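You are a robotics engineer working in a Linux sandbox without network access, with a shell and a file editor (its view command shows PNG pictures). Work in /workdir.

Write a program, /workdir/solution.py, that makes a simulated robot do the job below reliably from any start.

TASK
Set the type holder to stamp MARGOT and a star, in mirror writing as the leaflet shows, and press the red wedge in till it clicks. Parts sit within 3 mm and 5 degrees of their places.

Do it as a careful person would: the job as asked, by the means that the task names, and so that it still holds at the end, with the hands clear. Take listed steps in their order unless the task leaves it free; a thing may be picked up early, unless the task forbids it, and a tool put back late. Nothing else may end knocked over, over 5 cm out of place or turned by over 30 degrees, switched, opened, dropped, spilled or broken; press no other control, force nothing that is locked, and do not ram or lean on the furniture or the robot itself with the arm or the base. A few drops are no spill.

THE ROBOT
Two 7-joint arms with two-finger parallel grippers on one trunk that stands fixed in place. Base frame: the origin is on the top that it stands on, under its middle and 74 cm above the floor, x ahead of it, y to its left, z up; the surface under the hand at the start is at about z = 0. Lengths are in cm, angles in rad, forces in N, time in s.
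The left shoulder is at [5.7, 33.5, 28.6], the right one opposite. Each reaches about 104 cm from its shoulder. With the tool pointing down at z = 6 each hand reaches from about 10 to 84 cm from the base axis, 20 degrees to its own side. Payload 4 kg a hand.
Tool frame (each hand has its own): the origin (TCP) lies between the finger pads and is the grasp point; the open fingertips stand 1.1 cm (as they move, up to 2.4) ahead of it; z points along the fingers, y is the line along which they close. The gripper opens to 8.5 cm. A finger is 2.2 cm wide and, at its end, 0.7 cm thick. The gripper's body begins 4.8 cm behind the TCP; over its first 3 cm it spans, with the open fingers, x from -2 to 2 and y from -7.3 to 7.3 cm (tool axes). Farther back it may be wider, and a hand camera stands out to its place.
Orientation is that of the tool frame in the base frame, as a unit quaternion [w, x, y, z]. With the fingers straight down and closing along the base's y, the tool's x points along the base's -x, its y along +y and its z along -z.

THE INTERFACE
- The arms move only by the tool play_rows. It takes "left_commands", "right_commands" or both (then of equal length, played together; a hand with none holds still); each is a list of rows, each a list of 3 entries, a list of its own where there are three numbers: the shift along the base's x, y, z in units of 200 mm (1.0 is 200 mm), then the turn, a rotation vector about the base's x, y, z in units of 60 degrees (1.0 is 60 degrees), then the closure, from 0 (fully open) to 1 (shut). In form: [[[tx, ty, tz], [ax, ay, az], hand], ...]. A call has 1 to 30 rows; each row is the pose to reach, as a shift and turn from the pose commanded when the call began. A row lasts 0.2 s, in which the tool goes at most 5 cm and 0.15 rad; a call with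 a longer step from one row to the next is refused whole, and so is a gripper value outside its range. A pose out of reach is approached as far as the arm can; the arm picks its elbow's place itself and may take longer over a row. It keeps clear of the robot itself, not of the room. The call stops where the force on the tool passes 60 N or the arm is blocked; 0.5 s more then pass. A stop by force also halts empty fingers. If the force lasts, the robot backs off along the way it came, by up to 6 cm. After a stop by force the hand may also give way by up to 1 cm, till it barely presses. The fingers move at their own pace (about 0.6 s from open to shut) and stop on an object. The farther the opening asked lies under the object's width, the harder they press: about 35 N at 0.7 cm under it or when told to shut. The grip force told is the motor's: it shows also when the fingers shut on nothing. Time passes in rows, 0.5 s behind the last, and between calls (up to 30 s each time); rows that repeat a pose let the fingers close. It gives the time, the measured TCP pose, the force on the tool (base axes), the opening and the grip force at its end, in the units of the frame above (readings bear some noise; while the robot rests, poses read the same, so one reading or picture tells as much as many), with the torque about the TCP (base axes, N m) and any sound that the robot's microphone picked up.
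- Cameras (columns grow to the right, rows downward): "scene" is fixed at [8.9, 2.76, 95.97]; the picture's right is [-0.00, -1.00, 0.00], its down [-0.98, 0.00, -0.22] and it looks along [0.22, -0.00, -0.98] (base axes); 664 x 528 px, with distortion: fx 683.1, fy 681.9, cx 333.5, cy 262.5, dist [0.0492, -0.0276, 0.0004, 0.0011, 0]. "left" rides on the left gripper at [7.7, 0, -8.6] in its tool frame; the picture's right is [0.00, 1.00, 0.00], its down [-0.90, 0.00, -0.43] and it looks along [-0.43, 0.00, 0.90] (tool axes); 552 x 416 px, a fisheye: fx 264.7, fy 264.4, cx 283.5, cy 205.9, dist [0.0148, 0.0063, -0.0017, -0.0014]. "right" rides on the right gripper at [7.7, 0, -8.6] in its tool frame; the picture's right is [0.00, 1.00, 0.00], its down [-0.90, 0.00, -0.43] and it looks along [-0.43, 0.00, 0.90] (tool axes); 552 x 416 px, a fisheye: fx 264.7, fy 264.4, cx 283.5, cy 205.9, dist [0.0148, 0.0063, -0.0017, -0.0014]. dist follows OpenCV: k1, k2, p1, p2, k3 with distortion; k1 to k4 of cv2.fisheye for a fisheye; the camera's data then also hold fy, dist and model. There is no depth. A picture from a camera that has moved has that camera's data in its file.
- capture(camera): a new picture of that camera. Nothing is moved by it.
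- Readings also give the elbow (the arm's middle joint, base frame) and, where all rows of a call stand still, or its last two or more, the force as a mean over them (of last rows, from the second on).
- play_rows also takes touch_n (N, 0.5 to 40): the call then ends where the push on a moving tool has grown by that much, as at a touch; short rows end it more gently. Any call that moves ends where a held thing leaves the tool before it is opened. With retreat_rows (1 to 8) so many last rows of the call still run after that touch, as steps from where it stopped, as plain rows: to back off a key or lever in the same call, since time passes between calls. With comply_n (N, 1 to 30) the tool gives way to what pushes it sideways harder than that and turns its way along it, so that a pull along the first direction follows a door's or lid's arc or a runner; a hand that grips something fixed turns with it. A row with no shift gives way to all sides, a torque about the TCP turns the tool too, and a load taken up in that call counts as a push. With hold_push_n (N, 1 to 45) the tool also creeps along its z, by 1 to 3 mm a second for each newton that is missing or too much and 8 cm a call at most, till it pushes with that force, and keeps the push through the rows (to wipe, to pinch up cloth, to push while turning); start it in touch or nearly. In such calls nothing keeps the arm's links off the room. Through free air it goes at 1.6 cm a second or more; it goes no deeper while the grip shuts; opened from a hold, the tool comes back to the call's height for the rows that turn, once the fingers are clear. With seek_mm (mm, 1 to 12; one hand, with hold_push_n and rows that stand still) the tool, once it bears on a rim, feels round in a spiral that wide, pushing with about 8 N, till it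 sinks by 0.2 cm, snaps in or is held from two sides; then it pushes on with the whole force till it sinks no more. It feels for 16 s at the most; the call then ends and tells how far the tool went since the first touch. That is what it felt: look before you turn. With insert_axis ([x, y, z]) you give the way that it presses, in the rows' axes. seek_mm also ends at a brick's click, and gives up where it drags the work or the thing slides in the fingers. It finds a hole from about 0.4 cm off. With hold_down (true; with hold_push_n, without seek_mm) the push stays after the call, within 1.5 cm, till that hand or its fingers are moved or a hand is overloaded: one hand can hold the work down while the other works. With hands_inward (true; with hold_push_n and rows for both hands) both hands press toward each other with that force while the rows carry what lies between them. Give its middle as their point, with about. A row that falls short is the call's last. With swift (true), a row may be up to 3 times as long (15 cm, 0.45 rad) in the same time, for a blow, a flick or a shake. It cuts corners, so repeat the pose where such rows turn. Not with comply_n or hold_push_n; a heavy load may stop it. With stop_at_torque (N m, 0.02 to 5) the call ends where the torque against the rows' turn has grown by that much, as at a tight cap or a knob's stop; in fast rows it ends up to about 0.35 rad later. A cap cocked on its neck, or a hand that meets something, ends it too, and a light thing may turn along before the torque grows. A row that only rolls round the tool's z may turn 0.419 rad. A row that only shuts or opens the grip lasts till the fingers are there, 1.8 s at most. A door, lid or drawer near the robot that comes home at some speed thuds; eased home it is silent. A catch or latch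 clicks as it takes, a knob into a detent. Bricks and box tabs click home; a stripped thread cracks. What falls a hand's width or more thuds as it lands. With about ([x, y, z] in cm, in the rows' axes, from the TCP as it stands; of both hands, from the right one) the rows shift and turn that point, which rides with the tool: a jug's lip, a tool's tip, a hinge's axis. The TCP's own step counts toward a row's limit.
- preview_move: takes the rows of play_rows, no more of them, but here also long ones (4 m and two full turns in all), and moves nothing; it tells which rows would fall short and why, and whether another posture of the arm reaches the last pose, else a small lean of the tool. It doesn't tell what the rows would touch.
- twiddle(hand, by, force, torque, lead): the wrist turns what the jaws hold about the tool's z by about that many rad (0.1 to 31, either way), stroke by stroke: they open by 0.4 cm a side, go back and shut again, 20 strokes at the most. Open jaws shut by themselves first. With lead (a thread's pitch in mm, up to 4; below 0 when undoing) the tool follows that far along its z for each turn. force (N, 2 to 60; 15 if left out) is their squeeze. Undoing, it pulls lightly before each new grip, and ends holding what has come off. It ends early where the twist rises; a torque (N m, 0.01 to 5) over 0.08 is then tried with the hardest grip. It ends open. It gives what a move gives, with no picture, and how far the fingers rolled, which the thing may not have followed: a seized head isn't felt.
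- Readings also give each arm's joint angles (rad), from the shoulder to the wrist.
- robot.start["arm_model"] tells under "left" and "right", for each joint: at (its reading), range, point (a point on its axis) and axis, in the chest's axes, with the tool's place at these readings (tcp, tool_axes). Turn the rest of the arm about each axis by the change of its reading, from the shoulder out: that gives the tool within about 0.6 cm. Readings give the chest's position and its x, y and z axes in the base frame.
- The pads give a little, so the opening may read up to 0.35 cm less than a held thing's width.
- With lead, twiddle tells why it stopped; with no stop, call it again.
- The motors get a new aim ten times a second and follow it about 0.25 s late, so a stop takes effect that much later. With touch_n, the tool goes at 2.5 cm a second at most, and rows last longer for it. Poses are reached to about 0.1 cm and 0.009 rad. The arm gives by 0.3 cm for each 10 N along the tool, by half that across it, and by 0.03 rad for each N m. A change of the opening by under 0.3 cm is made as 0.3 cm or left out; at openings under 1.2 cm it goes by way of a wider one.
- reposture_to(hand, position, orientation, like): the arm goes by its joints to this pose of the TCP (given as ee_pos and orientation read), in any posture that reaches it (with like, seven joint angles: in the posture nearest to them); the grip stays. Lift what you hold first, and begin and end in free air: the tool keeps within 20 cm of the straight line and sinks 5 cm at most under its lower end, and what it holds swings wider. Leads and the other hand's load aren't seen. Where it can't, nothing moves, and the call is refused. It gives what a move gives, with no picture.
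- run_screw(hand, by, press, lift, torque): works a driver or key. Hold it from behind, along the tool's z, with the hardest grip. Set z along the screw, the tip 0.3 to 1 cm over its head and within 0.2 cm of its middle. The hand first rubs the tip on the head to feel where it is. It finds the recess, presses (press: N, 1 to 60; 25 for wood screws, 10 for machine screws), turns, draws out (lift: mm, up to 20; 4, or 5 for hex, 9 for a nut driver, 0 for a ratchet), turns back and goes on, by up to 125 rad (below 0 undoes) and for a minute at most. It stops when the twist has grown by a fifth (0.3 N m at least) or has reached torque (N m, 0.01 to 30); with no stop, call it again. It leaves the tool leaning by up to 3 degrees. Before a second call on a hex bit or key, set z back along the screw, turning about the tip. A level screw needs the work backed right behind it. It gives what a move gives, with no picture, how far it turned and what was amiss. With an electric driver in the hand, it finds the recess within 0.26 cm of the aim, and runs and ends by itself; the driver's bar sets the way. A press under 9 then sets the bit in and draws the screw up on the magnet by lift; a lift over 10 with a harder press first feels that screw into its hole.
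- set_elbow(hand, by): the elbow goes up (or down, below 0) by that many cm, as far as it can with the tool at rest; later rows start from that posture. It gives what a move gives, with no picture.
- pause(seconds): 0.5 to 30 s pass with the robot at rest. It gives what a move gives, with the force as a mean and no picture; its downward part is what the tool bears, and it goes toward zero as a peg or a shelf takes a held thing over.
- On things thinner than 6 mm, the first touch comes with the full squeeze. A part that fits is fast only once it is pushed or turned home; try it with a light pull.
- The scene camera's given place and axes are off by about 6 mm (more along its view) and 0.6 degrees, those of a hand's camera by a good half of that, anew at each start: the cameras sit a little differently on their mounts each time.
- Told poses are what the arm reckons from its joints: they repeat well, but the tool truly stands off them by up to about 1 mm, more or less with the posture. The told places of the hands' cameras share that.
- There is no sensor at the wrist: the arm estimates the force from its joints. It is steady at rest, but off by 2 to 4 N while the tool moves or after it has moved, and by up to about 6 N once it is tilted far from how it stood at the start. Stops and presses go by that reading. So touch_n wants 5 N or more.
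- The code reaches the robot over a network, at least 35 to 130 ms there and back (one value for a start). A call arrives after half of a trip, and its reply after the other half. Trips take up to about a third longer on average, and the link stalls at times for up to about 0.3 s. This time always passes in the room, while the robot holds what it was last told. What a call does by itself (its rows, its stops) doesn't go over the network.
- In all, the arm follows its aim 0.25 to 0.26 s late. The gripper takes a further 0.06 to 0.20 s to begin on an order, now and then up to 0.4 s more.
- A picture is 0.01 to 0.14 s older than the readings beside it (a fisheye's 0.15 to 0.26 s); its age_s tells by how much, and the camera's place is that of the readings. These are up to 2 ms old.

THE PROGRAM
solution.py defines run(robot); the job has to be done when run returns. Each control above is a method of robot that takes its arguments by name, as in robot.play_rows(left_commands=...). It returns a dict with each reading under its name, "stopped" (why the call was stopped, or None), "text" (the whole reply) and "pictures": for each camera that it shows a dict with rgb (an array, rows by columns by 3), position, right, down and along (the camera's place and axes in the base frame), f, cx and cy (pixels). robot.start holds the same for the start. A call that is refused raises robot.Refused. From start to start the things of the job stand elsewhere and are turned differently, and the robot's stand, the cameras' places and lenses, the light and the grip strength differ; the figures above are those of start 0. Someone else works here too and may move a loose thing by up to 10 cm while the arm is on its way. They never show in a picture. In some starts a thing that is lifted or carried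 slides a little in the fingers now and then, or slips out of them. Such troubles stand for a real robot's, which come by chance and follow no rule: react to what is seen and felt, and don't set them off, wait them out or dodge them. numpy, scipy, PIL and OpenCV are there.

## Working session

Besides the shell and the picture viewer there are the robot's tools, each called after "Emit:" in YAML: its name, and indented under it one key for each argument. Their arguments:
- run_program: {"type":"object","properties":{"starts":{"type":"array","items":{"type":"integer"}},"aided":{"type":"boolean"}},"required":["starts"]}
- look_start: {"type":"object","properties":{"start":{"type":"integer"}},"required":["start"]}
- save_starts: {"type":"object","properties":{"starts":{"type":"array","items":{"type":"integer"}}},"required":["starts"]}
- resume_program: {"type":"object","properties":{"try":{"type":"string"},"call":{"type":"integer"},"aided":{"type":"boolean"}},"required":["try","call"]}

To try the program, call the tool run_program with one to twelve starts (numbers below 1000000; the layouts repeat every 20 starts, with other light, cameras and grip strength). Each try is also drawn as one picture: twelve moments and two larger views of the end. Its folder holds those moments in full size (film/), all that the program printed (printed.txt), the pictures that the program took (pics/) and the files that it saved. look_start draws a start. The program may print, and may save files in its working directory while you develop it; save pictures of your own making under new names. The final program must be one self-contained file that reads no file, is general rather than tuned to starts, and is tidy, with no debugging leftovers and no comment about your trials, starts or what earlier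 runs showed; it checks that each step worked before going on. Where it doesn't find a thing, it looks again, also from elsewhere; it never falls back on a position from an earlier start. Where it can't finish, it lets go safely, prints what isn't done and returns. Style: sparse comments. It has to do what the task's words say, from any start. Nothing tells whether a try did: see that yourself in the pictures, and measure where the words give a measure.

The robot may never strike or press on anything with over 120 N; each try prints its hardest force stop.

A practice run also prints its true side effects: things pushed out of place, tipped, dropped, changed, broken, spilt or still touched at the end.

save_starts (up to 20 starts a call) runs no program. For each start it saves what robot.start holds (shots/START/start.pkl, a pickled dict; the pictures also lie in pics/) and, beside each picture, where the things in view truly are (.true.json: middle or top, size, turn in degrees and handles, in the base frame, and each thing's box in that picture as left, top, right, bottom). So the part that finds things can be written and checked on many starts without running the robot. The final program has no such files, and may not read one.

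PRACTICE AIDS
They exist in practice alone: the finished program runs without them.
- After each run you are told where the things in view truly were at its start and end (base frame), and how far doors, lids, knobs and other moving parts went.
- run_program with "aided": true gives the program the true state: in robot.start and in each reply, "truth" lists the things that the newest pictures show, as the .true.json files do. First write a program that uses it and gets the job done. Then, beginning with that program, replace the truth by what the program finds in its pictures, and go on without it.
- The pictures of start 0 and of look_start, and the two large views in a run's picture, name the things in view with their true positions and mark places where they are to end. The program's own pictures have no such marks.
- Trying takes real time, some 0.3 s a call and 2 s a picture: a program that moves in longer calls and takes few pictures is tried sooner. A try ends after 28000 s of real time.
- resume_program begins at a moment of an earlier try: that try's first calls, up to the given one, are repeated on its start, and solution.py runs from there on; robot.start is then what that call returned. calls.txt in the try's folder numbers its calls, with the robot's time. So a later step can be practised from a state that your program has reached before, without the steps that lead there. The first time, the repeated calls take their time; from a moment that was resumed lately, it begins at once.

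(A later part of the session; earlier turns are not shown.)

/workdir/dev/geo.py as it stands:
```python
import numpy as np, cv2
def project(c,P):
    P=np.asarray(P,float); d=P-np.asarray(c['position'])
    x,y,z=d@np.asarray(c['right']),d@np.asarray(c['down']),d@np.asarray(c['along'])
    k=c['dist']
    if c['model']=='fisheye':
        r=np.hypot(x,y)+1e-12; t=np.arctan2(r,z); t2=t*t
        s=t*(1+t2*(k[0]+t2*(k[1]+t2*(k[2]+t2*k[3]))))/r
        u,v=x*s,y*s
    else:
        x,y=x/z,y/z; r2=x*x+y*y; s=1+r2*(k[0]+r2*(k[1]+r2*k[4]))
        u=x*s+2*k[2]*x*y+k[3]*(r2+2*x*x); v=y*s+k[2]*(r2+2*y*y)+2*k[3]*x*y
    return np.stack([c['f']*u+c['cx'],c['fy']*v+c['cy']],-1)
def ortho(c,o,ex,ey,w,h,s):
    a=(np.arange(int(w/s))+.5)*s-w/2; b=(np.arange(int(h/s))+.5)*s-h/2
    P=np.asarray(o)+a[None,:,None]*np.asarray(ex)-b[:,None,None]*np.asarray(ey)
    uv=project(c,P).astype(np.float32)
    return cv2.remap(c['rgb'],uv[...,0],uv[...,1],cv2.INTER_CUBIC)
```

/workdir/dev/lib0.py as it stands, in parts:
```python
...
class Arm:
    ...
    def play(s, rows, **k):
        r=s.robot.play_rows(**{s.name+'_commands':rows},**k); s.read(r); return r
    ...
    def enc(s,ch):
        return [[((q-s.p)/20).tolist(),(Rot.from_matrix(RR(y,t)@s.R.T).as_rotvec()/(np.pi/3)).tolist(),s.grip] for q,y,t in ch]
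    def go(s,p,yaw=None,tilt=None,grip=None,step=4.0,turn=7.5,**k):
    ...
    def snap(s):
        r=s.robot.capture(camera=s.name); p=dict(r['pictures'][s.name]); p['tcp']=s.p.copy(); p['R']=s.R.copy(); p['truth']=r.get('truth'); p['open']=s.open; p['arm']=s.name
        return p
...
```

View /workdir/runs/004_start0/film.png

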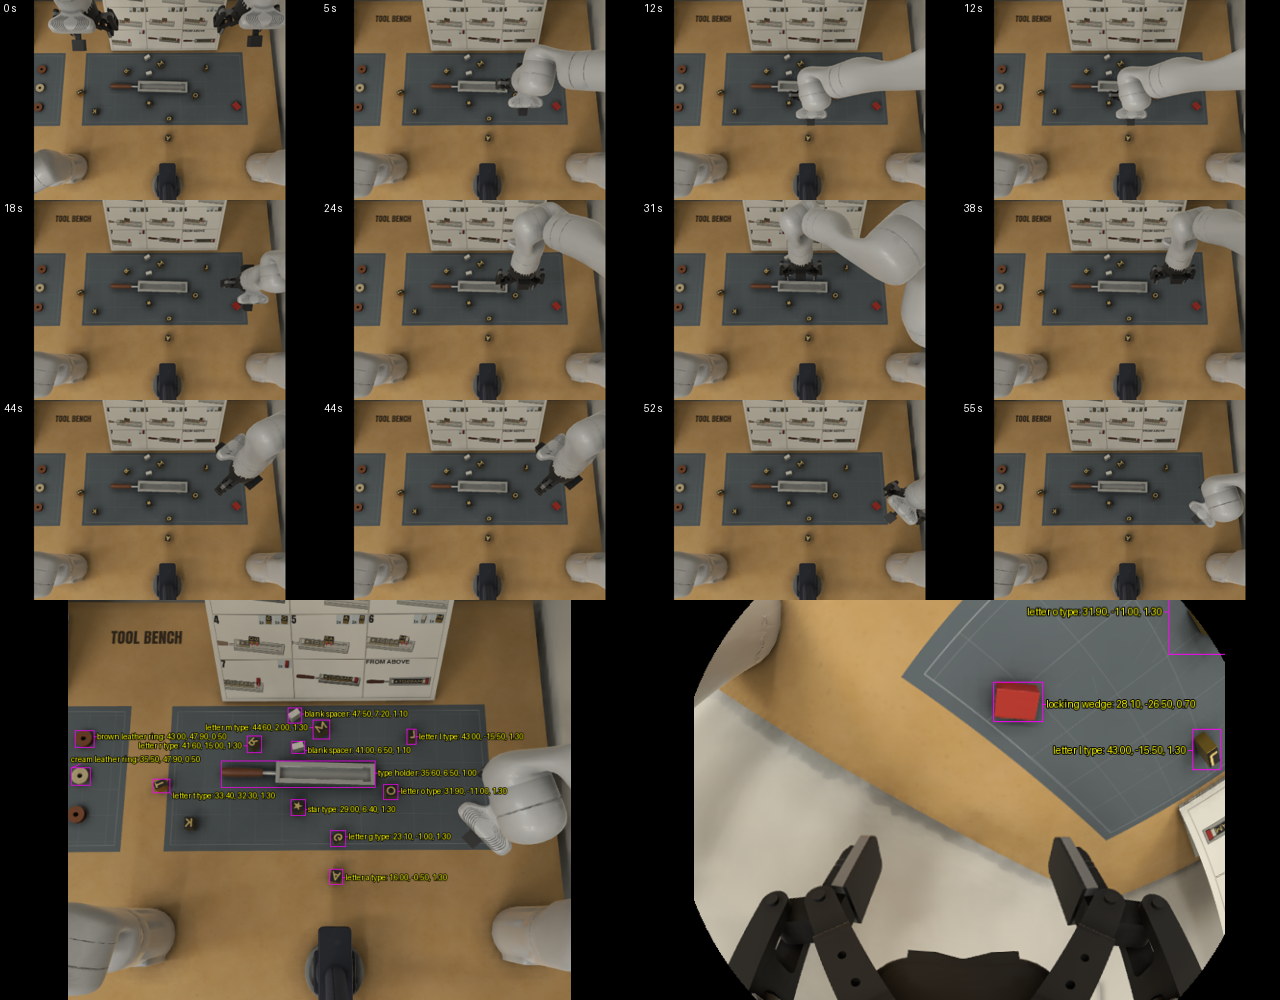

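```bash
cd /workdir; tail -8 runs/004_start0/calls.txt; ls runs/004_start0/pics; python3 -c "
import cv2,numpy as np,glob
fs=sorted(glob.glob('runs/004_start0/pics/*_right.png'))[1:]
ims=[cv2.imread(f) for f in fs]
cr=[cv2.resize(i[0:140,213:353],None,fx=2.76,fy=2.76,interpolation=cv2.INTER_CUBIC) for i in ims[:10]]
top=np.vstack([np.hstack(cr[:5]),np.hstack(cr[5:10])])
b=np.hstack(ims[10:13]); b=cv2.resize(b,(top.shape[1],int(b.shape[0]*top.shape[1]/b.shape[1])))
cv2.imwrite('dev/a.png',np.clip(np.vstack([top,b])*1.4,0,255).astype(np.uint8))
"
```

```text
39 41.9 s capture
40 43.9 s play_rows
41 44.9 s play_rows
42 46.3 s play_rows
43 47.4 s play_rows
44 47.5 s capture
45 51.8 s play_rows
46 54.5 s play_rows
000_left.json
000_left.png
000_right.json
000_right.png
000_scene.json
000_scene.png
007_right.json
007_right.png
010_right.json
010_right.png
014_right.json
014_right.png
017_right.json
017_right.png
021_right.json
021_right.png
027_right.json
027_right.png
030_right.json
030_right.png
034_right.json
034_right.png
037_right.json
037_right.png
041_right.json
041_right.png
043_right.json
043_right.png
045_right.json
045_right.png
051_right.json
051_right.png
```

View /workdir/dev/a.png

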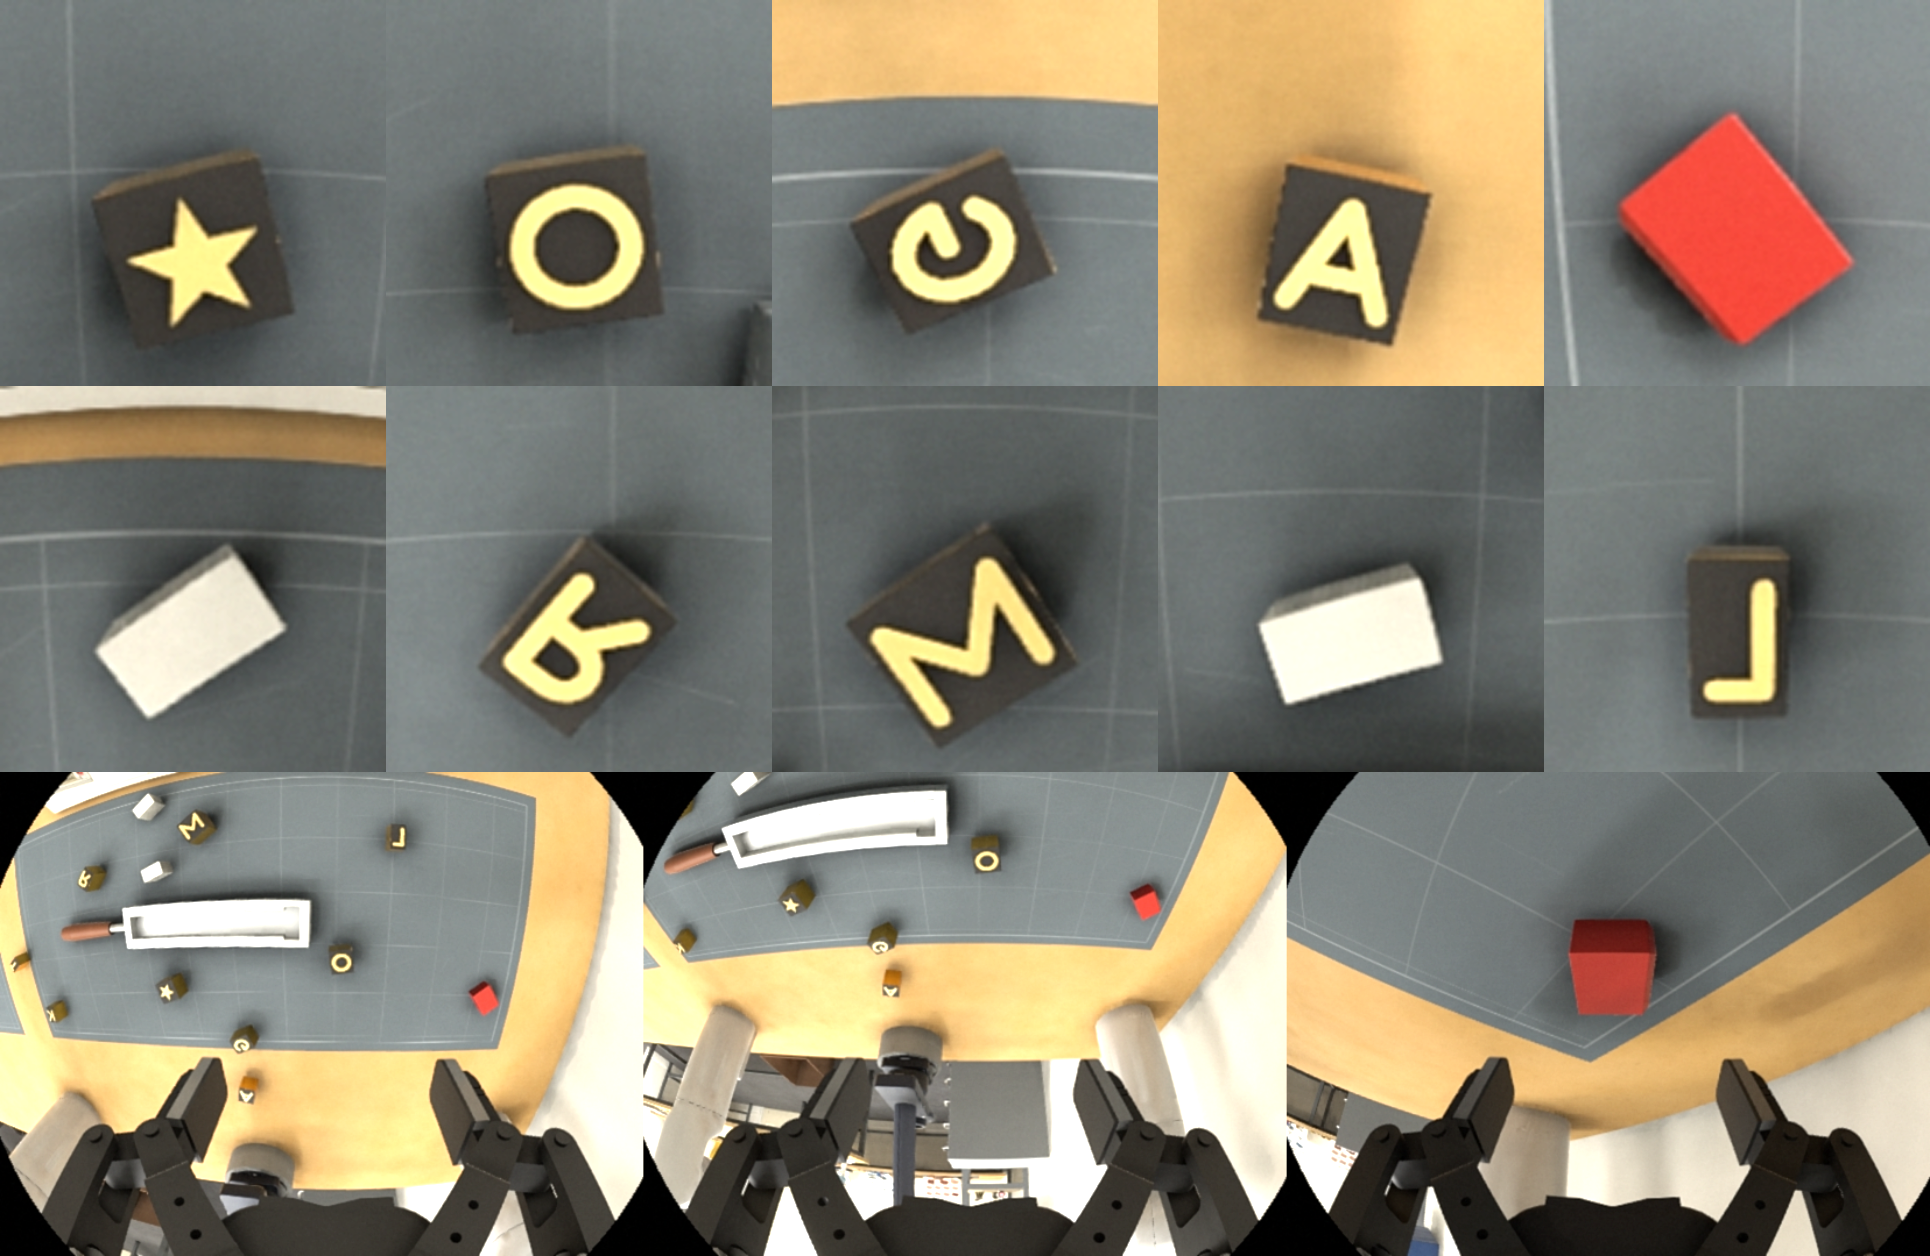

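```bash
cd /workdir; cat dev/lib0.py > solution.py; cat >> solution.py <<'E'
def run(robot):
    print(robot.start['text'])
    a=Arm(robot,'right'); l=Arm(robot,'left')
    print(a.R)
    a.yaw=-51; a.tilt=0
    a.go(a.p,-51,-10)
    print(a.r['text'])
    pics=[]
    a.go([35,-10,15],-90,0)
    print(a.r['text'])
    for d in ([0,0,0],[0.05,0,0],[0.05,0,0],[0.02,0,0],[0.02,0,0],[-0.02,0,0],[-0.02,0,0],[-0.05,0,0],[-0.1,0,0],[0,0.05,0],[0,0.05,0],[0,-0.05,0],[0,-.05,0],[0,0,-1],[0,0,-1],[0,0,0],[0,0,0]):
        p0=a.p.copy(); a.play([[(np.array(d)/20).tolist(),[0,0,0],0]]); print(d,a.p,a.p-p0,a.f,a.r['right_orientation'])
    for g in (0.3,0.5,0.6,0.7,0.74,0.8,1.0):
        a.play([[[0,0,0],[0,0,0],g]]); print(g,a.open,a.r['right_finger_force'],a.r['clock']); pics.append(a.snap())
    print(robot.preview_move(right_commands=a.enc([(np.array([8.3,0.7,4]),-180,0)]))['text'])
    print(robot.preview_move(right_commands=a.enc([(np.array([8.3,0.7,4]),-90,0)])))
    print(robot.preview_move(right_commands=a.enc([(np.array([8.3,0.7,4]),0,0)]))['text'])
    print(robot.preview_move(right_commands=a.enc([(np.array([30,0.7,4]),0,0)]))['text'])
    print(robot.preview_move(right_commands=a.enc([(np.array([14,-25,4]),0,0)]))['text'])
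    a.go([30,-10,25],-90,-30,grip=0); pics.append(a.snap())
    a.go([30,-10,15],-180,-40); pics.append(a.snap())
    pickle.dump(pics,open('pics.pkl','wb'))
E
```

```text
(no output)
```

Emit:
resume_program:
  try: "runs/004_start0"
  call: 46
  aided: true

```text
start 0: the program crashed; ended at 55 s after 1 calls; force stops 0; side effects: none; picture: runs/005_start0/film.png
truly, at the start (base frame, cm): type holder middle [35.6, 6.5, 1.0], turned -92.0 degrees; blank spacer middle [47.5, 7.2, 1.1], turned 35.0 degrees; star type middle [29.0, 6.4, 1.3], turned 105.0 degrees; letter t type middle [33.4, 32.3, 1.3], turned 26.0 degrees; letter o type middle [31.9, -11.0, 1.3], turned 98.0 degrees; letter g type middle [23.1, -1.0, 1.3], turned 24.0 degrees; letter r type middle [41.6, 15.0, 1.3], turned 49.0 degrees; letter a type middle [16.0, -0.5, 1.3], turned 78.0 degrees; letter m type middle [44.6, 2.0, 1.3], turned -56.0 degrees; blank spacer middle [41.0, 6.5, 1.1], turned -163.0 degrees; locking wedge middle [28.1, -26.5, 0.7], turned -51.0 degrees; letter l type middle [43.0, -15.5, 1.3], turned -90.0 degrees; name stamp leaflet middle [60.4, 0.5, 13.3], turned -90.0 degrees; letter k type middle [26.0, 26.5, 1.3], turned -90.0 degrees; brown leather ring middle [43.0, 47.9, 0.5], turned -90.0 degrees; cream leather ring middle [35.5, 47.9, 0.5], turned -90.0 degrees
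truly, at the end (base frame, cm): type holder middle [35.6, 6.5, 1.0], turned -92.0 degrees; blank spacer middle [47.5, 7.2, 1.1], turned 35.0 degrees; star type middle [29.0, 6.4, 1.3], turned 105.0 degrees; letter t type middle [33.4, 32.3, 1.3], turned 26.0 degrees; letter o type middle [31.9, -11.0, 1.3], turned 98.0 degrees; letter g type middle [23.1, -1.0, 1.3], turned 24.0 degrees; letter r type middle [41.6, 15.0, 1.3], turned 49.0 degrees; letter a type middle [16.0, -0.5, 1.3], turned 78.0 degrees; letter m type middle [44.6, 2.0, 1.3], turned -56.0 degrees; blank spacer middle [41.0, 6.5, 1.1], turned -163.0 degrees; locking wedge middle [28.1, -26.5, 0.7], turned -51.0 degrees; letter l type middle [43.0, -15.5, 1.3], turned -90.0 degrees; brown leather ring middle [43.0, 47.9, 0.5], turned -90.0 degrees; cream leather ring middle [35.5, 47.9, 0.5], turned -90.0 degrees; black leather ring middle [43.0, 54.7, 0.5], turned -90.0 degrees; black leather ring middle [35.5, 54.7, 0.5], turned -90.0 degrees
clock: 54.5
left_ee_pos: [39.96, 45.0, 33.02]
left_orientation: [0.0, 0.0, 1.0, 0.0]
left_ft_force: [0.6, 0.9, 0.0]
left_moment: [0.07, 0.13, 0.13]
left_opening: 8.53
left_finger_force: 0.1
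left_joint angles: [-1.337, 0.503, -1.527, 1.623, 0.504, 1.504, 2.92]
left_elbow: [9.52, 52.4, 65.81]
right_ee_pos: [27.72, -30.27, 11.62]
right_orientation: [0.155, 0.411, 0.892, -0.109]
right_ft_force: [0.1, -1.4, 0.7]
right_moment: [0.39, 0.11, 0.09]
right_opening: 8.53
right_finger_force: 0.0
right_joint angles: [-0.255, 0.534, -1.248, 2.531, 1.073, 1.014, 0.417]
right_elbow: [25.99, -39.18, 65.09]
right joints allow a turn about the tool's z of: [3.665, -3.142]
the right upper arm leant on something, up to 21 N
chest position: [-0.02, 0.01, 28.58]
chest axes: [[1.0, 0.0, 0.0], [0.0, 1.0, 0.0], [0.0, 0.0, 1.0]]
stops so far: 1
stopped in row 4 (right hand): the arm was blocked; the commanded pose is now the measured one
[[-0.614  0.767  0.187]
 [ 0.699  0.639 -0.322]
 [-0.366 -0.067 -0.928]]
Traceback (most recent call last):
  File "solution.py", line 45, in run
    a.go(a.p,-51,-10)
    ~~~~^^^^^^^^^^^^^
  File "solution.py", line 31, in go
    r=s.play(s.enc(ch),**k); s.yaw,s.tilt=ch[-1][1:]
  File "solution.py", line 18, in play
    r=s.robot.play_rows(**{s.name+'_commands':rows},**k); s.read(r); return r
Refused: row 1 steps farther than a row can; nothing moved
```

```bash
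cd /workdir; python3 -c "
import sys; sys.path.insert(0,'dev')
from geo import *
import pickle
ims=[]
for i in (0,2,14,9):
  d=pickle.load(open(f'shots/{i}/start.pkl','rb'))
  im=ortho(d['pictures']['scene'],[25,-10,0],[0,-1,0],[1,0,0],130,100,0.14)[:,:,::-1].copy()
  for y in range(-70,60,10):
    u=int((55-y)/0.14); cv2.line(im,(u,0),(u,im.shape[0]),(0,255,255),1); cv2.putText(im,str(y),(u,15),0,0.5,(0,255,255))
  for x in range(-20,80,10):
    v=int((75-x)/0.14); cv2.line(im,(0,v),(im.shape[1],v),(0,255,255),1); cv2.putText(im,str(x),(0,v),0,0.5,(0,255,255))
  ims.append(im)
cv2.imwrite('dev/a.png',np.vstack([np.hstack(ims[:2]),np.hstack(ims[2:])]))
"; cat runs/004_start0/printed.txt | tail -3
```

```text
Refused: row 1 steps farther than a row can; nothing moved
```

View /workdir/dev/a.png

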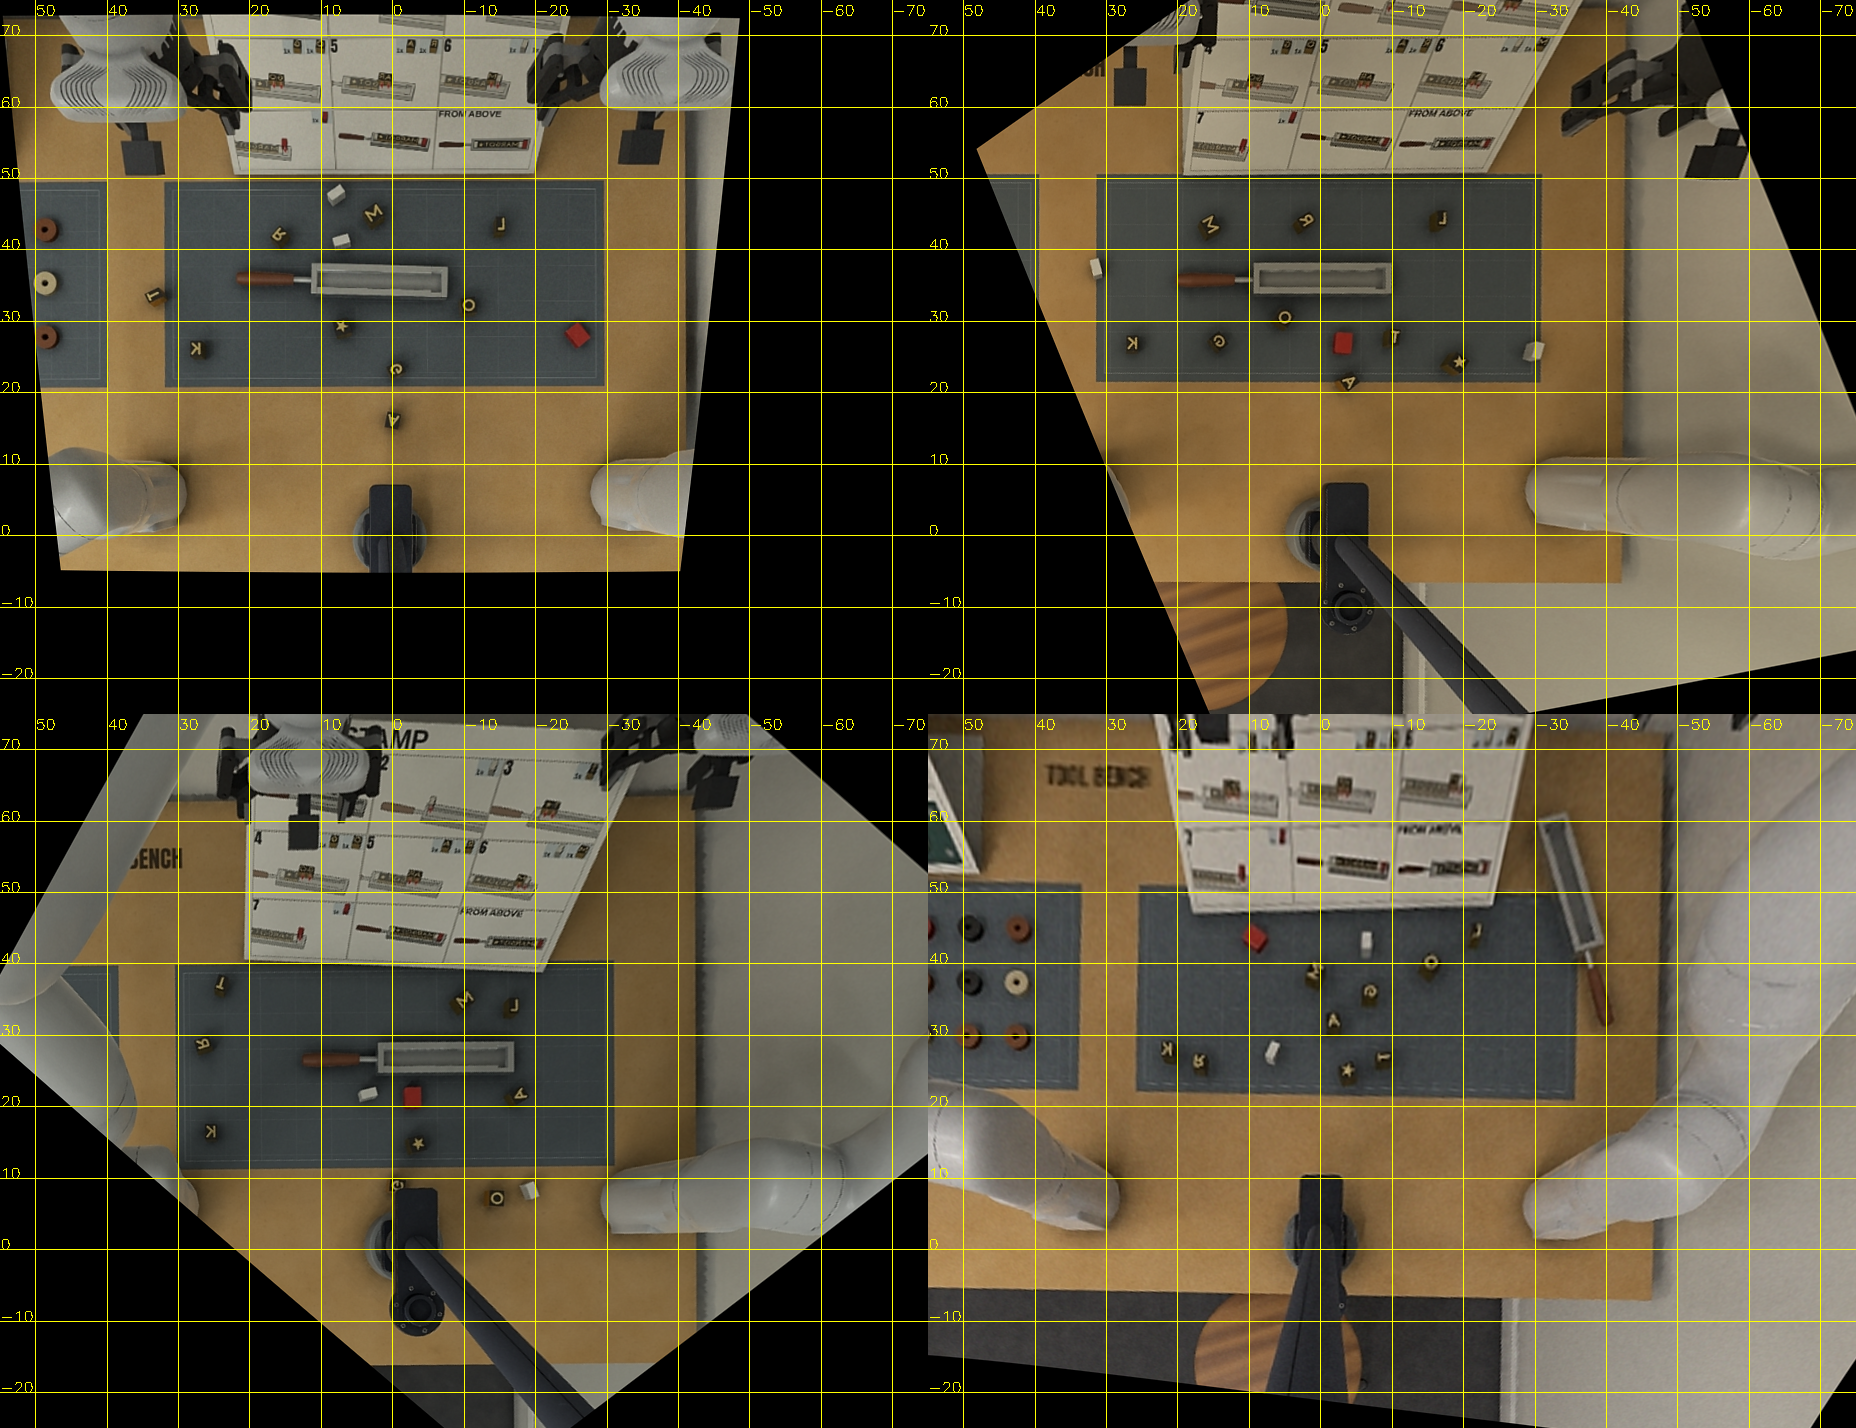

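```bash
cd /workdir; cat dev/lib0.py > solution.py; cat >> solution.py <<'E'
def run(robot):
    a=Arm(robot,'right'); l=Arm(robot,'left')
    log=[]; pics=[]
    for arm in (a,l):
        def wrap(arm=arm,orig=arm.play):
            def play(rows,**k):
                q0,p0,R0=arm.q.copy(),arm.p.copy(),arm.R.copy()
                r=orig(rows,**k); log.append((arm.name,q0,p0,R0,rows,arm.q.copy(),arm.p.copy(),arm.R.copy(),r[arm.name+'_elbow'],r['clock'])); return r
            return play
        arm.play=wrap()
    l.go([35,40,25])
    a.go([35,-10,15],-90,0)
    print(a.r['text'])
    for d in ([0,0,0],[0.05,0,0],[0.05,0,0],[0.02,0,0],[0.02,0,0],[-0.02,0,0],[-0.02,0,0],[-0.05,0,0],[-0.1,0,0],[0,0.05,0],[0,0.05,0],[0,-0.05,0],[0,-.05,0],[0,0,-1],[0,0,-1],[0,0,0],[0,0,0]):
        p0=a.p.copy(); a.play([[(np.array(d)/20).tolist(),[0,0,0],0]]); print(d,a.p,a.p-p0,a.f,a.r['right_orientation'])
    for g in (0.3,0.5,0.6,0.7,0.74,0.8,1.0):
        a.play([[[0,0,0],[0,0,0],g]]); print(g,a.open,a.r['right_finger_force'],a.r['clock']); pics.append(a.snap())
    a.grip=0
    for t in ((np.array([8.3,0.7,4]),-180,0),(np.array([8.3,0.7,4]),-90,0),(np.array([8.3,0.7,4]),-10,0),(np.array([30,0.7,4]),-10,0),(np.array([14,-25,4]),-10,0)):
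        r=robot.preview_move(right_commands=a.enc([t])); print(t,{k:v for k,v in r.items() if not k.startswith(('left','right','chest','truth'))})
    for p,y,t in (([22,0,15],-180,-40),([25,10,10],-200,0),([40,20,10],-100,0),([20,-5,10],-20,0),([35,-15,10],-250,0),([30,0,10],-90,30),([30,0,10],-90,50),([35,-20,25],-90,0)):
        a.go(p,y,t); print(p,y,t,a.p,a.q,a.r['right_elbow'],a.r['clock']); pics.append(a.snap())
    for p,y,t in (([30,5,10],0,0),([20,0,10],180,0),([15,-10,10],140,0),([40,10,10],280,0),([30,0,10],90,30),([22,8,15],180,-40),([35,20,15],90,0)):
        l.go(p,y,t); print(p,y,t,l.p,l.q,l.r['left_elbow'],l.r['clock']); pics.append(l.snap())
    r=robot.reposture_to(hand='left',position=[35,15,15],orientation=[0,0,1,0],like=[0.5,0.5,0,1.8,0,0.8,2.0]); print(r['text'])
    r=robot.set_elbow(hand='left',by=-3); print(r['text'])
    pickle.dump((log,pics,robot.start['arm_model']),open('pics.pkl','wb'))
E
```

```text
(no output)
```

Emit:
run_program:
  starts: [0]
  aided: true

```text
start 0: the program crashed; ended at 66 s after 64 calls; force stops 0; side effects: pressed on wallx- with the arm or base; picture: runs/006_start0/film.png
truly, at the start (base frame, cm): type holder middle [35.6, 6.5, 1.0], turned -92.0 degrees; blank spacer middle [47.5, 7.2, 1.1], turned 35.0 degrees; star type middle [29.0, 6.4, 1.3], turned 105.0 degrees; letter t type middle [33.4, 32.3, 1.3], turned 26.0 degrees; letter o type middle [31.9, -11.0, 1.3], turned 98.0 degrees; letter g type middle [23.1, -1.0, 1.3], turned 24.0 degrees; letter r type middle [41.6, 15.0, 1.3], turned 49.0 degrees; letter a type middle [16.0, -0.5, 1.3], turned 78.0 degrees; letter m type middle [44.6, 2.0, 1.3], turned -56.0 degrees; blank spacer middle [41.0, 6.5, 1.1], turned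 -163.0 degrees; locking wedge middle [28.1, -26.5, 0.7], turned -51.0 degrees; letter l type middle [43.0, -15.5, 1.3], turned -90.0 degrees; name stamp leaflet middle [60.4, 0.5, 13.3], turned -90.0 degrees; letter k type middle [26.0, 26.5, 1.3], turned -90.0 degrees; brown leather ring middle [43.0, 47.9, 0.5], turned -90.0 degrees; cream leather ring middle [35.5, 47.9, 0.5], turned -90.0 degrees
truly, at the end (base frame, cm): type holder middle [35.6, 6.5, 1.0], turned -92.0 degrees; blank spacer middle [47.5, 7.2, 1.1], turned 35.0 degrees; star type middle [29.0, 6.4, 1.3], turned 105.0 degrees; letter t type middle [33.4, 32.3, 1.3], turned 26.0 degrees; letter o type middle [31.9, -11.0, 1.3], turned 98.0 degrees; letter g type middle [23.1, -1.0, 1.3], turned 24.0 degrees; letter r type middle [41.6, 15.0, 1.3], turned 49.0 degrees; letter a type middle [16.0, -0.5, 1.3], turned 78.0 degrees; letter m type middle [44.6, 2.0, 1.3], turned -56.0 degrees; blank spacer middle [41.0, 6.5, 1.1], turned -163.0 degrees; locking wedge middle [28.1, -26.5, 0.7], turned -51.0 degrees; letter l type middle [43.0, -15.5, 1.3], turned -90.0 degrees; name stamp leaflet middle [60.4, 0.5, 13.3], turned -90.0 degrees; letter k type middle [26.0, 26.5, 1.3], turned -90.0 degrees
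11 -0.599] [28.2, -17.8, 60.89] 30.3
[25, 10, 10] -200 0 [25.03 10.02 10.  ] [ 1.237  0.623  0.134  1.719 -0.112  0.812 -1.405] [14.61, -9.91, 62.68] 32.2
[40, 20, 10] -100 0 [39.92 19.92  9.94] [ 0.869  0.969 -0.307  1.025  0.269  1.187  0.248] [28.69, -6.99, 52.61] 35.8
[20, -5, 10] -20 0 [20.01 -4.99 10.07] [ 0.546  0.475 -0.735  2.218  0.553  0.628  1.11 ] [22.51, -23.8, 66.2] 38.7
[35, -15, 10] -250 0 [ 34.89 -14.96  10.01] [ 0.84   0.419  0.374  2.162 -0.267  0.602 -1.492] [18.02, -20.49, 66.91] 46.1
[30, 0, 10] -90 30 [30.03  0.01  9.99] [-0.009  0.658 -0.885  2.3    1.22   0.098 -0.307] [31.32, -34.0, 62.21] 52.0
[30, 0, 10] -90 50 [30.03  0.04 10.04] [ 0.037  0.742 -0.447  2.471  1.026 -0.618  0.223] [34.2, -32.6, 59.8] 53.5
STOP stopped in row 2 (right hand): the arm was blocked (upper arm on something outside); the commanded pose is now the measured one
[35, -20, 25] -90 0 [30.61 -3.33 12.68] [-0.201  0.593 -0.749  2.409  1.489 -0.269 -0.342] [28.49, -38.31, 63.69] 55.2
[30, 5, 10] 0 0 [29.98  4.94  9.99] [ 0.257  0.641 -0.876  2.032  0.696  0.806  1.587] [30.11, 27.4, 62.59] 58.1
[20, 0, 10] 180 0 [20.01 -0.01  9.98] [ 1.157  0.436 -0.007  2.096 -0.002  0.604 -1.166] [13.59, 16.91, 66.7] 64.4
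STOP stopped in row 5 (right hand): the arm was blocked (hand on the other arm); the commanded pose is now the measured one
[15, -10, 10] 140 0 [17.83 -4.12  9.94] [ 1.204  0.49  -0.084  1.997  0.08   0.656 -1.025] [13.6, 14.7, 65.69] 65.9
Traceback (most recent call last):
  File "solution.py", line 63, in run
    l.go(p,y,t); print(p,y,t,l.p,l.q,l.r['left_elbow'],l.r['clock']); pics.append(l.snap())
    ~~~~^^^^^^^
  File "solution.py", line 31, in go
    r=s.play(s.enc(ch),**k); s.yaw,s.tilt=ch[-1][1:]
  File "solution.py", line 47, in play
    r=orig(rows,**k); log.append((arm.name,q0,p0,R0,rows,arm.q.copy(),arm.p.copy(),arm.R.copy(),r[arm.name+'_elbow'],r['clock'])); return r
  File "solution.py", line 18, in play
    r=s.robot.play_rows(**{s.name+'_commands':rows},**k); s.read(r); return r
Refused: row 1 steps farther than a row can; nothing moved
```

```bash
cd /workdir; head -c 7500 runs/006_start0/printed.txt
```

```text
clock: 4.9
left_ee_pos: [35.01, 40.0, 25.01]
left_orientation: [0.0, 0.0, 1.0, 0.0]
left_ft_force: [0.0, 1.9, -0.6]
left_moment: [0.04, 0.0, 0.15]
left_opening: 8.53
left_finger_force: 0.0
left_joint angles: [-1.424, 0.417, -1.557, 1.979, 0.452, 1.192, 2.833]
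left_elbow: [7.3, 49.51, 67.31]
right_ee_pos: [34.99, -10.01, 15.03]
right_orientation: [0.001, 0.706, 0.708, 0.0]
right_ft_force: [-0.8, 0.0, 1.8]
right_moment: [0.21, -0.11, 0.05]
right_opening: 8.53
right_finger_force: 0.0
right_joint angles: [0.325, 0.398, -0.452, 1.981, 0.237, 0.813, 0.661]
right_elbow: [21.39, -28.51, 67.52]
right joints allow a turn about the tool's z of: [5.236, -3.491]
chest position: [-0.02, 0.01, 28.58]
chest axes: [[1.0, 0.0, 0.0], [0.0, 1.0, 0.0], [0.0, 0.0, 1.0]]
[0, 0, 0] [ 34.99 -10.01  15.03] [0. 0. 0.] [-0.9, 0.1, 1.6] [0.001, 0.706, 0.708, 0.0]
[0.05, 0, 0] [ 34.99 -10.01  15.03] [0. 0. 0.] [-0.9, 0.1, 1.7] [0.001, 0.706, 0.708, 0.0]
[0.05, 0, 0] [ 35.1  -10.02  14.99] [ 0.11 -0.01 -0.04] [-2.0, 0.9, 1.8] [0.001, 0.706, 0.708, 0.0]
[0.02, 0, 0] [ 35.09 -10.01  14.99] [-0.01  0.01  0.  ] [-2.0, 0.9, 1.8] [0.001, 0.706, 0.708, 0.0]
[0.02, 0, 0] [ 35.1  -10.01  15.  ] [0.01 0.   0.01] [-2.0, 0.9, 1.8] [0.001, 0.706, 0.708, 0.0]
[-0.02, 0, 0] [ 35.09 -10.01  14.99] [-0.01  0.   -0.01] [-2.0, 0.8, 1.7] [0.001, 0.706, 0.708, 0.0]
[-0.02, 0, 0] [ 35.09 -10.01  15.  ] [0.   0.   0.01] [-2.0, 0.9, 1.8] [0.001, 0.706, 0.708, 0.0]
[-0.05, 0, 0] [ 35.1  -10.01  15.  ] [0.01 0.   0.  ] [-2.0, 0.9, 1.8] [0.001, 0.706, 0.708, 0.0]
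[-0.1, 0, 0] [ 35.   -10.01  15.01] [-0.1   0.    0.01] [-0.5, 0.3, 1.5] [0.001, 0.706, 0.708, 0.0]
[0, 0.05, 0] [34.92 -9.93 15.01] [-0.08  0.08  0.  ] [-0.6, -0.5, 1.5] [0.001, 0.706, 0.708, 0.0]
[0, 0.05, 0] [34.98 -9.87 15.01] [0.06 0.06 0.  ] [-0.9, -1.3, 1.5] [0.001, 0.706, 0.708, 0.0]
[0, -0.05, 0] [34.96 -9.96 15.  ] [-0.02 -0.09 -0.01] [-1.0, -0.9, 1.3] [0.001, 0.706, 0.708, 0.0]
[0, -0.05, 0] [34.97 -9.96 15.01] [0.01 0.   0.01] [-0.9, -0.8, 1.2] [0.001, 0.706, 0.708, 0.0]
[0, 0, -1] [34.89 -9.98 14.01] [-0.08 -0.02 -1.  ] [-0.6, -1.0, 2.1] [0.001, 0.707, 0.707, -0.001]
[0, 0, -1] [34.93 -9.95 12.95] [ 0.04  0.03 -1.06] [-0.3, -0.3, 1.5] [0.001, 0.706, 0.708, -0.001]
[0, 0, 0] [34.94 -9.96 12.99] [ 0.01 -0.01  0.04] [-0.3, -0.4, 1.5] [0.001, 0.706, 0.708, 0.0]
[0, 0, 0] [34.94 -9.96 12.99] [0. 0. 0.] [-0.2, -0.3, 1.5] [0.001, 0.706, 0.708, 0.0]
0.3 6.01 0.0 19.5
0.5 4.21 0.0 20.6
0.6 3.41 0.0 21.7
0.7 2.52 0.0 22.7
0.74 2.24 0.1 24.1
0.8 1.72 0.1 25.2
1.0 0.0 26.5 26.3
(array([8.3, 0.7, 4. ]), -180, 0) {'stopped': None, 'text': 'every row is in reach', 'every row is in reach': '', 'pictures': {}}
(array([8.3, 0.7, 4. ]), -90, 0) {'stopped': None, 'text': 'every row is in reach', 'every row is in reach': '', 'pictures': {}}
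(array([8.3, 0.7, 4. ]), -10, 0) {'stopped': None, 'text': "right hand would fall short: row 1 (row 1: the arm would meet the robot's body; short by 1.6 cm and 0.07 rad; no clear posture reaches the last pose from here; it does with the tool turned by [-0.262, 0.052, 0.0] rad about the base axes)", 'pictures': {}}
(array([30. ,  0.7,  4. ]), -10, 0) {'stopped': None, 'text': 'every row is in reach', 'every row is in reach': '', 'pictures': {}}
(array([ 14, -25,   4]), -10, 0) {'stopped': None, 'text': 'right hand would fall short: row 1 (row 1: joint 4 at its end (1 is at the shoulder); short by 10.8 cm and 0.559 rad; no clear posture reaches the last pose from here; it does with the tool turned by [-0.524, 0.087, 0.0] rad about the base axes)', 'pictures': {}}
[22, 0, 15] -180 -40 [22.1 -0.  15. ] [ 0.623  0.696 -0.182  1.674 -0.374  1.311 -0.599] [28.2, -17.8, 60.89] 30.3
[25, 10, 10] -200 0 [25.03 10.02 10.  ] [ 1.237  0.623  0.134  1.719 -0.112  0.812 -1.405] [14.61, -9.91, 62.68] 32.2
[40, 20, 10] -100 0 [39.92 19.92  9.94] [ 0.869  0.969 -0.307  1.025  0.269  1.187  0.248] [28.69, -6.99, 52.61] 35.8
[20, -5, 10] -20 0 [20.01 -4.99 10.07] [ 0.546  0.475 -0.735  2.218  0.553  0.628  1.11 ] [22.51, -23.8, 66.2] 38.7
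[35, -15, 10] -250 0 [ 34.89 -14.96  10.01] [ 0.84   0.419  0.374  2.162 -0.267  0.602 -1.492] [18.02, -20.49, 66.91] 46.1
[30, 0, 10] -90 30 [30.03  0.01  9.99] [-0.009  0.658 -0.885  2.3    1.22   0.098 -0.307] [31.32, -34.0, 62.21] 52.0
[30, 0, 10] -90 50 [30.03  0.04 10.04] [ 0.037  0.742 -0.447  2.471  1.026 -0.618  0.223] [34.2, -32.6, 59.8] 53.5
STOP stopped in row 2 (right hand): the arm was blocked (upper arm on something outside); the commanded pose is now the measured one
[35, -20, 25] -90 0 [30.61 -3.33 12.68] [-0.201  0.593 -0.749  2.409  1.489 -0.269 -0.342] [28.49, -38.31, 63.69] 55.2
[30, 5, 10] 0 0 [29.98  4.94  9.99] [ 0.257  0.641 -0.876  2.032  0.696  0.806  1.587] [30.11, 27.4, 62.59] 58.1
[20, 0, 10] 180 0 [20.01 -0.01  9.98] [ 1.157  0.436 -0.007  2.096 -0.002  0.604 -1.166] [13.59, 16.91, 66.7] 64.4
STOP stopped in row 5 (right hand): the arm was blocked (hand on the other arm); the commanded pose is now the measured one
[15, -10, 10] 140 0 [17.83 -4.12  9.94] [ 1.204  0.49  -0.084  1.997  0.08   0.656 -1.025] [13.6, 14.7, 65.69] 65.9
Traceback (most recent call last):
  File "solution.py", line 63, in run
    l.go(p,y,t); print(p,y,t,l.p,l.q,l.r['left_elbow'],l.r['clock']); pics.append(l.snap())
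    ~~~~^^^^^^^
  File "solution.py", line 31, in go
    r=s.play(s.enc(ch),**k); s.yaw,s.tilt=ch[-1][1:]
  File "solution.py", line 47, in play
    r=orig(rows,**k); log.append((arm.name,q0,p0,R0,rows,arm.q.copy(),arm.p.copy(),arm.R.copy(),r[arm.name+'_elbow'],r['clock'])); return r
  File "solution.py", line 18, in play
    r=s.robot.play_rows(**{s.name+'_commands':rows},**k); s.read(r); return r
Refused: row 1 steps farther than a row can; nothing moved
```

```bash
cd /workdir; python3 -c "
import cv2,numpy as np,glob
fs=sorted(glob.glob('runs/006_start0/pics/*_right.png'))[1:]
print(len(fs))
ims=[cv2.imread(f) for f in fs]
ims=[ims[i] for i in (2,4,6,7,8,10)]
cv2.imwrite('dev/a.png',np.vstack([np.hstack(ims[:3]),np.hstack(ims[3:])]))
"
```

```text
15
```

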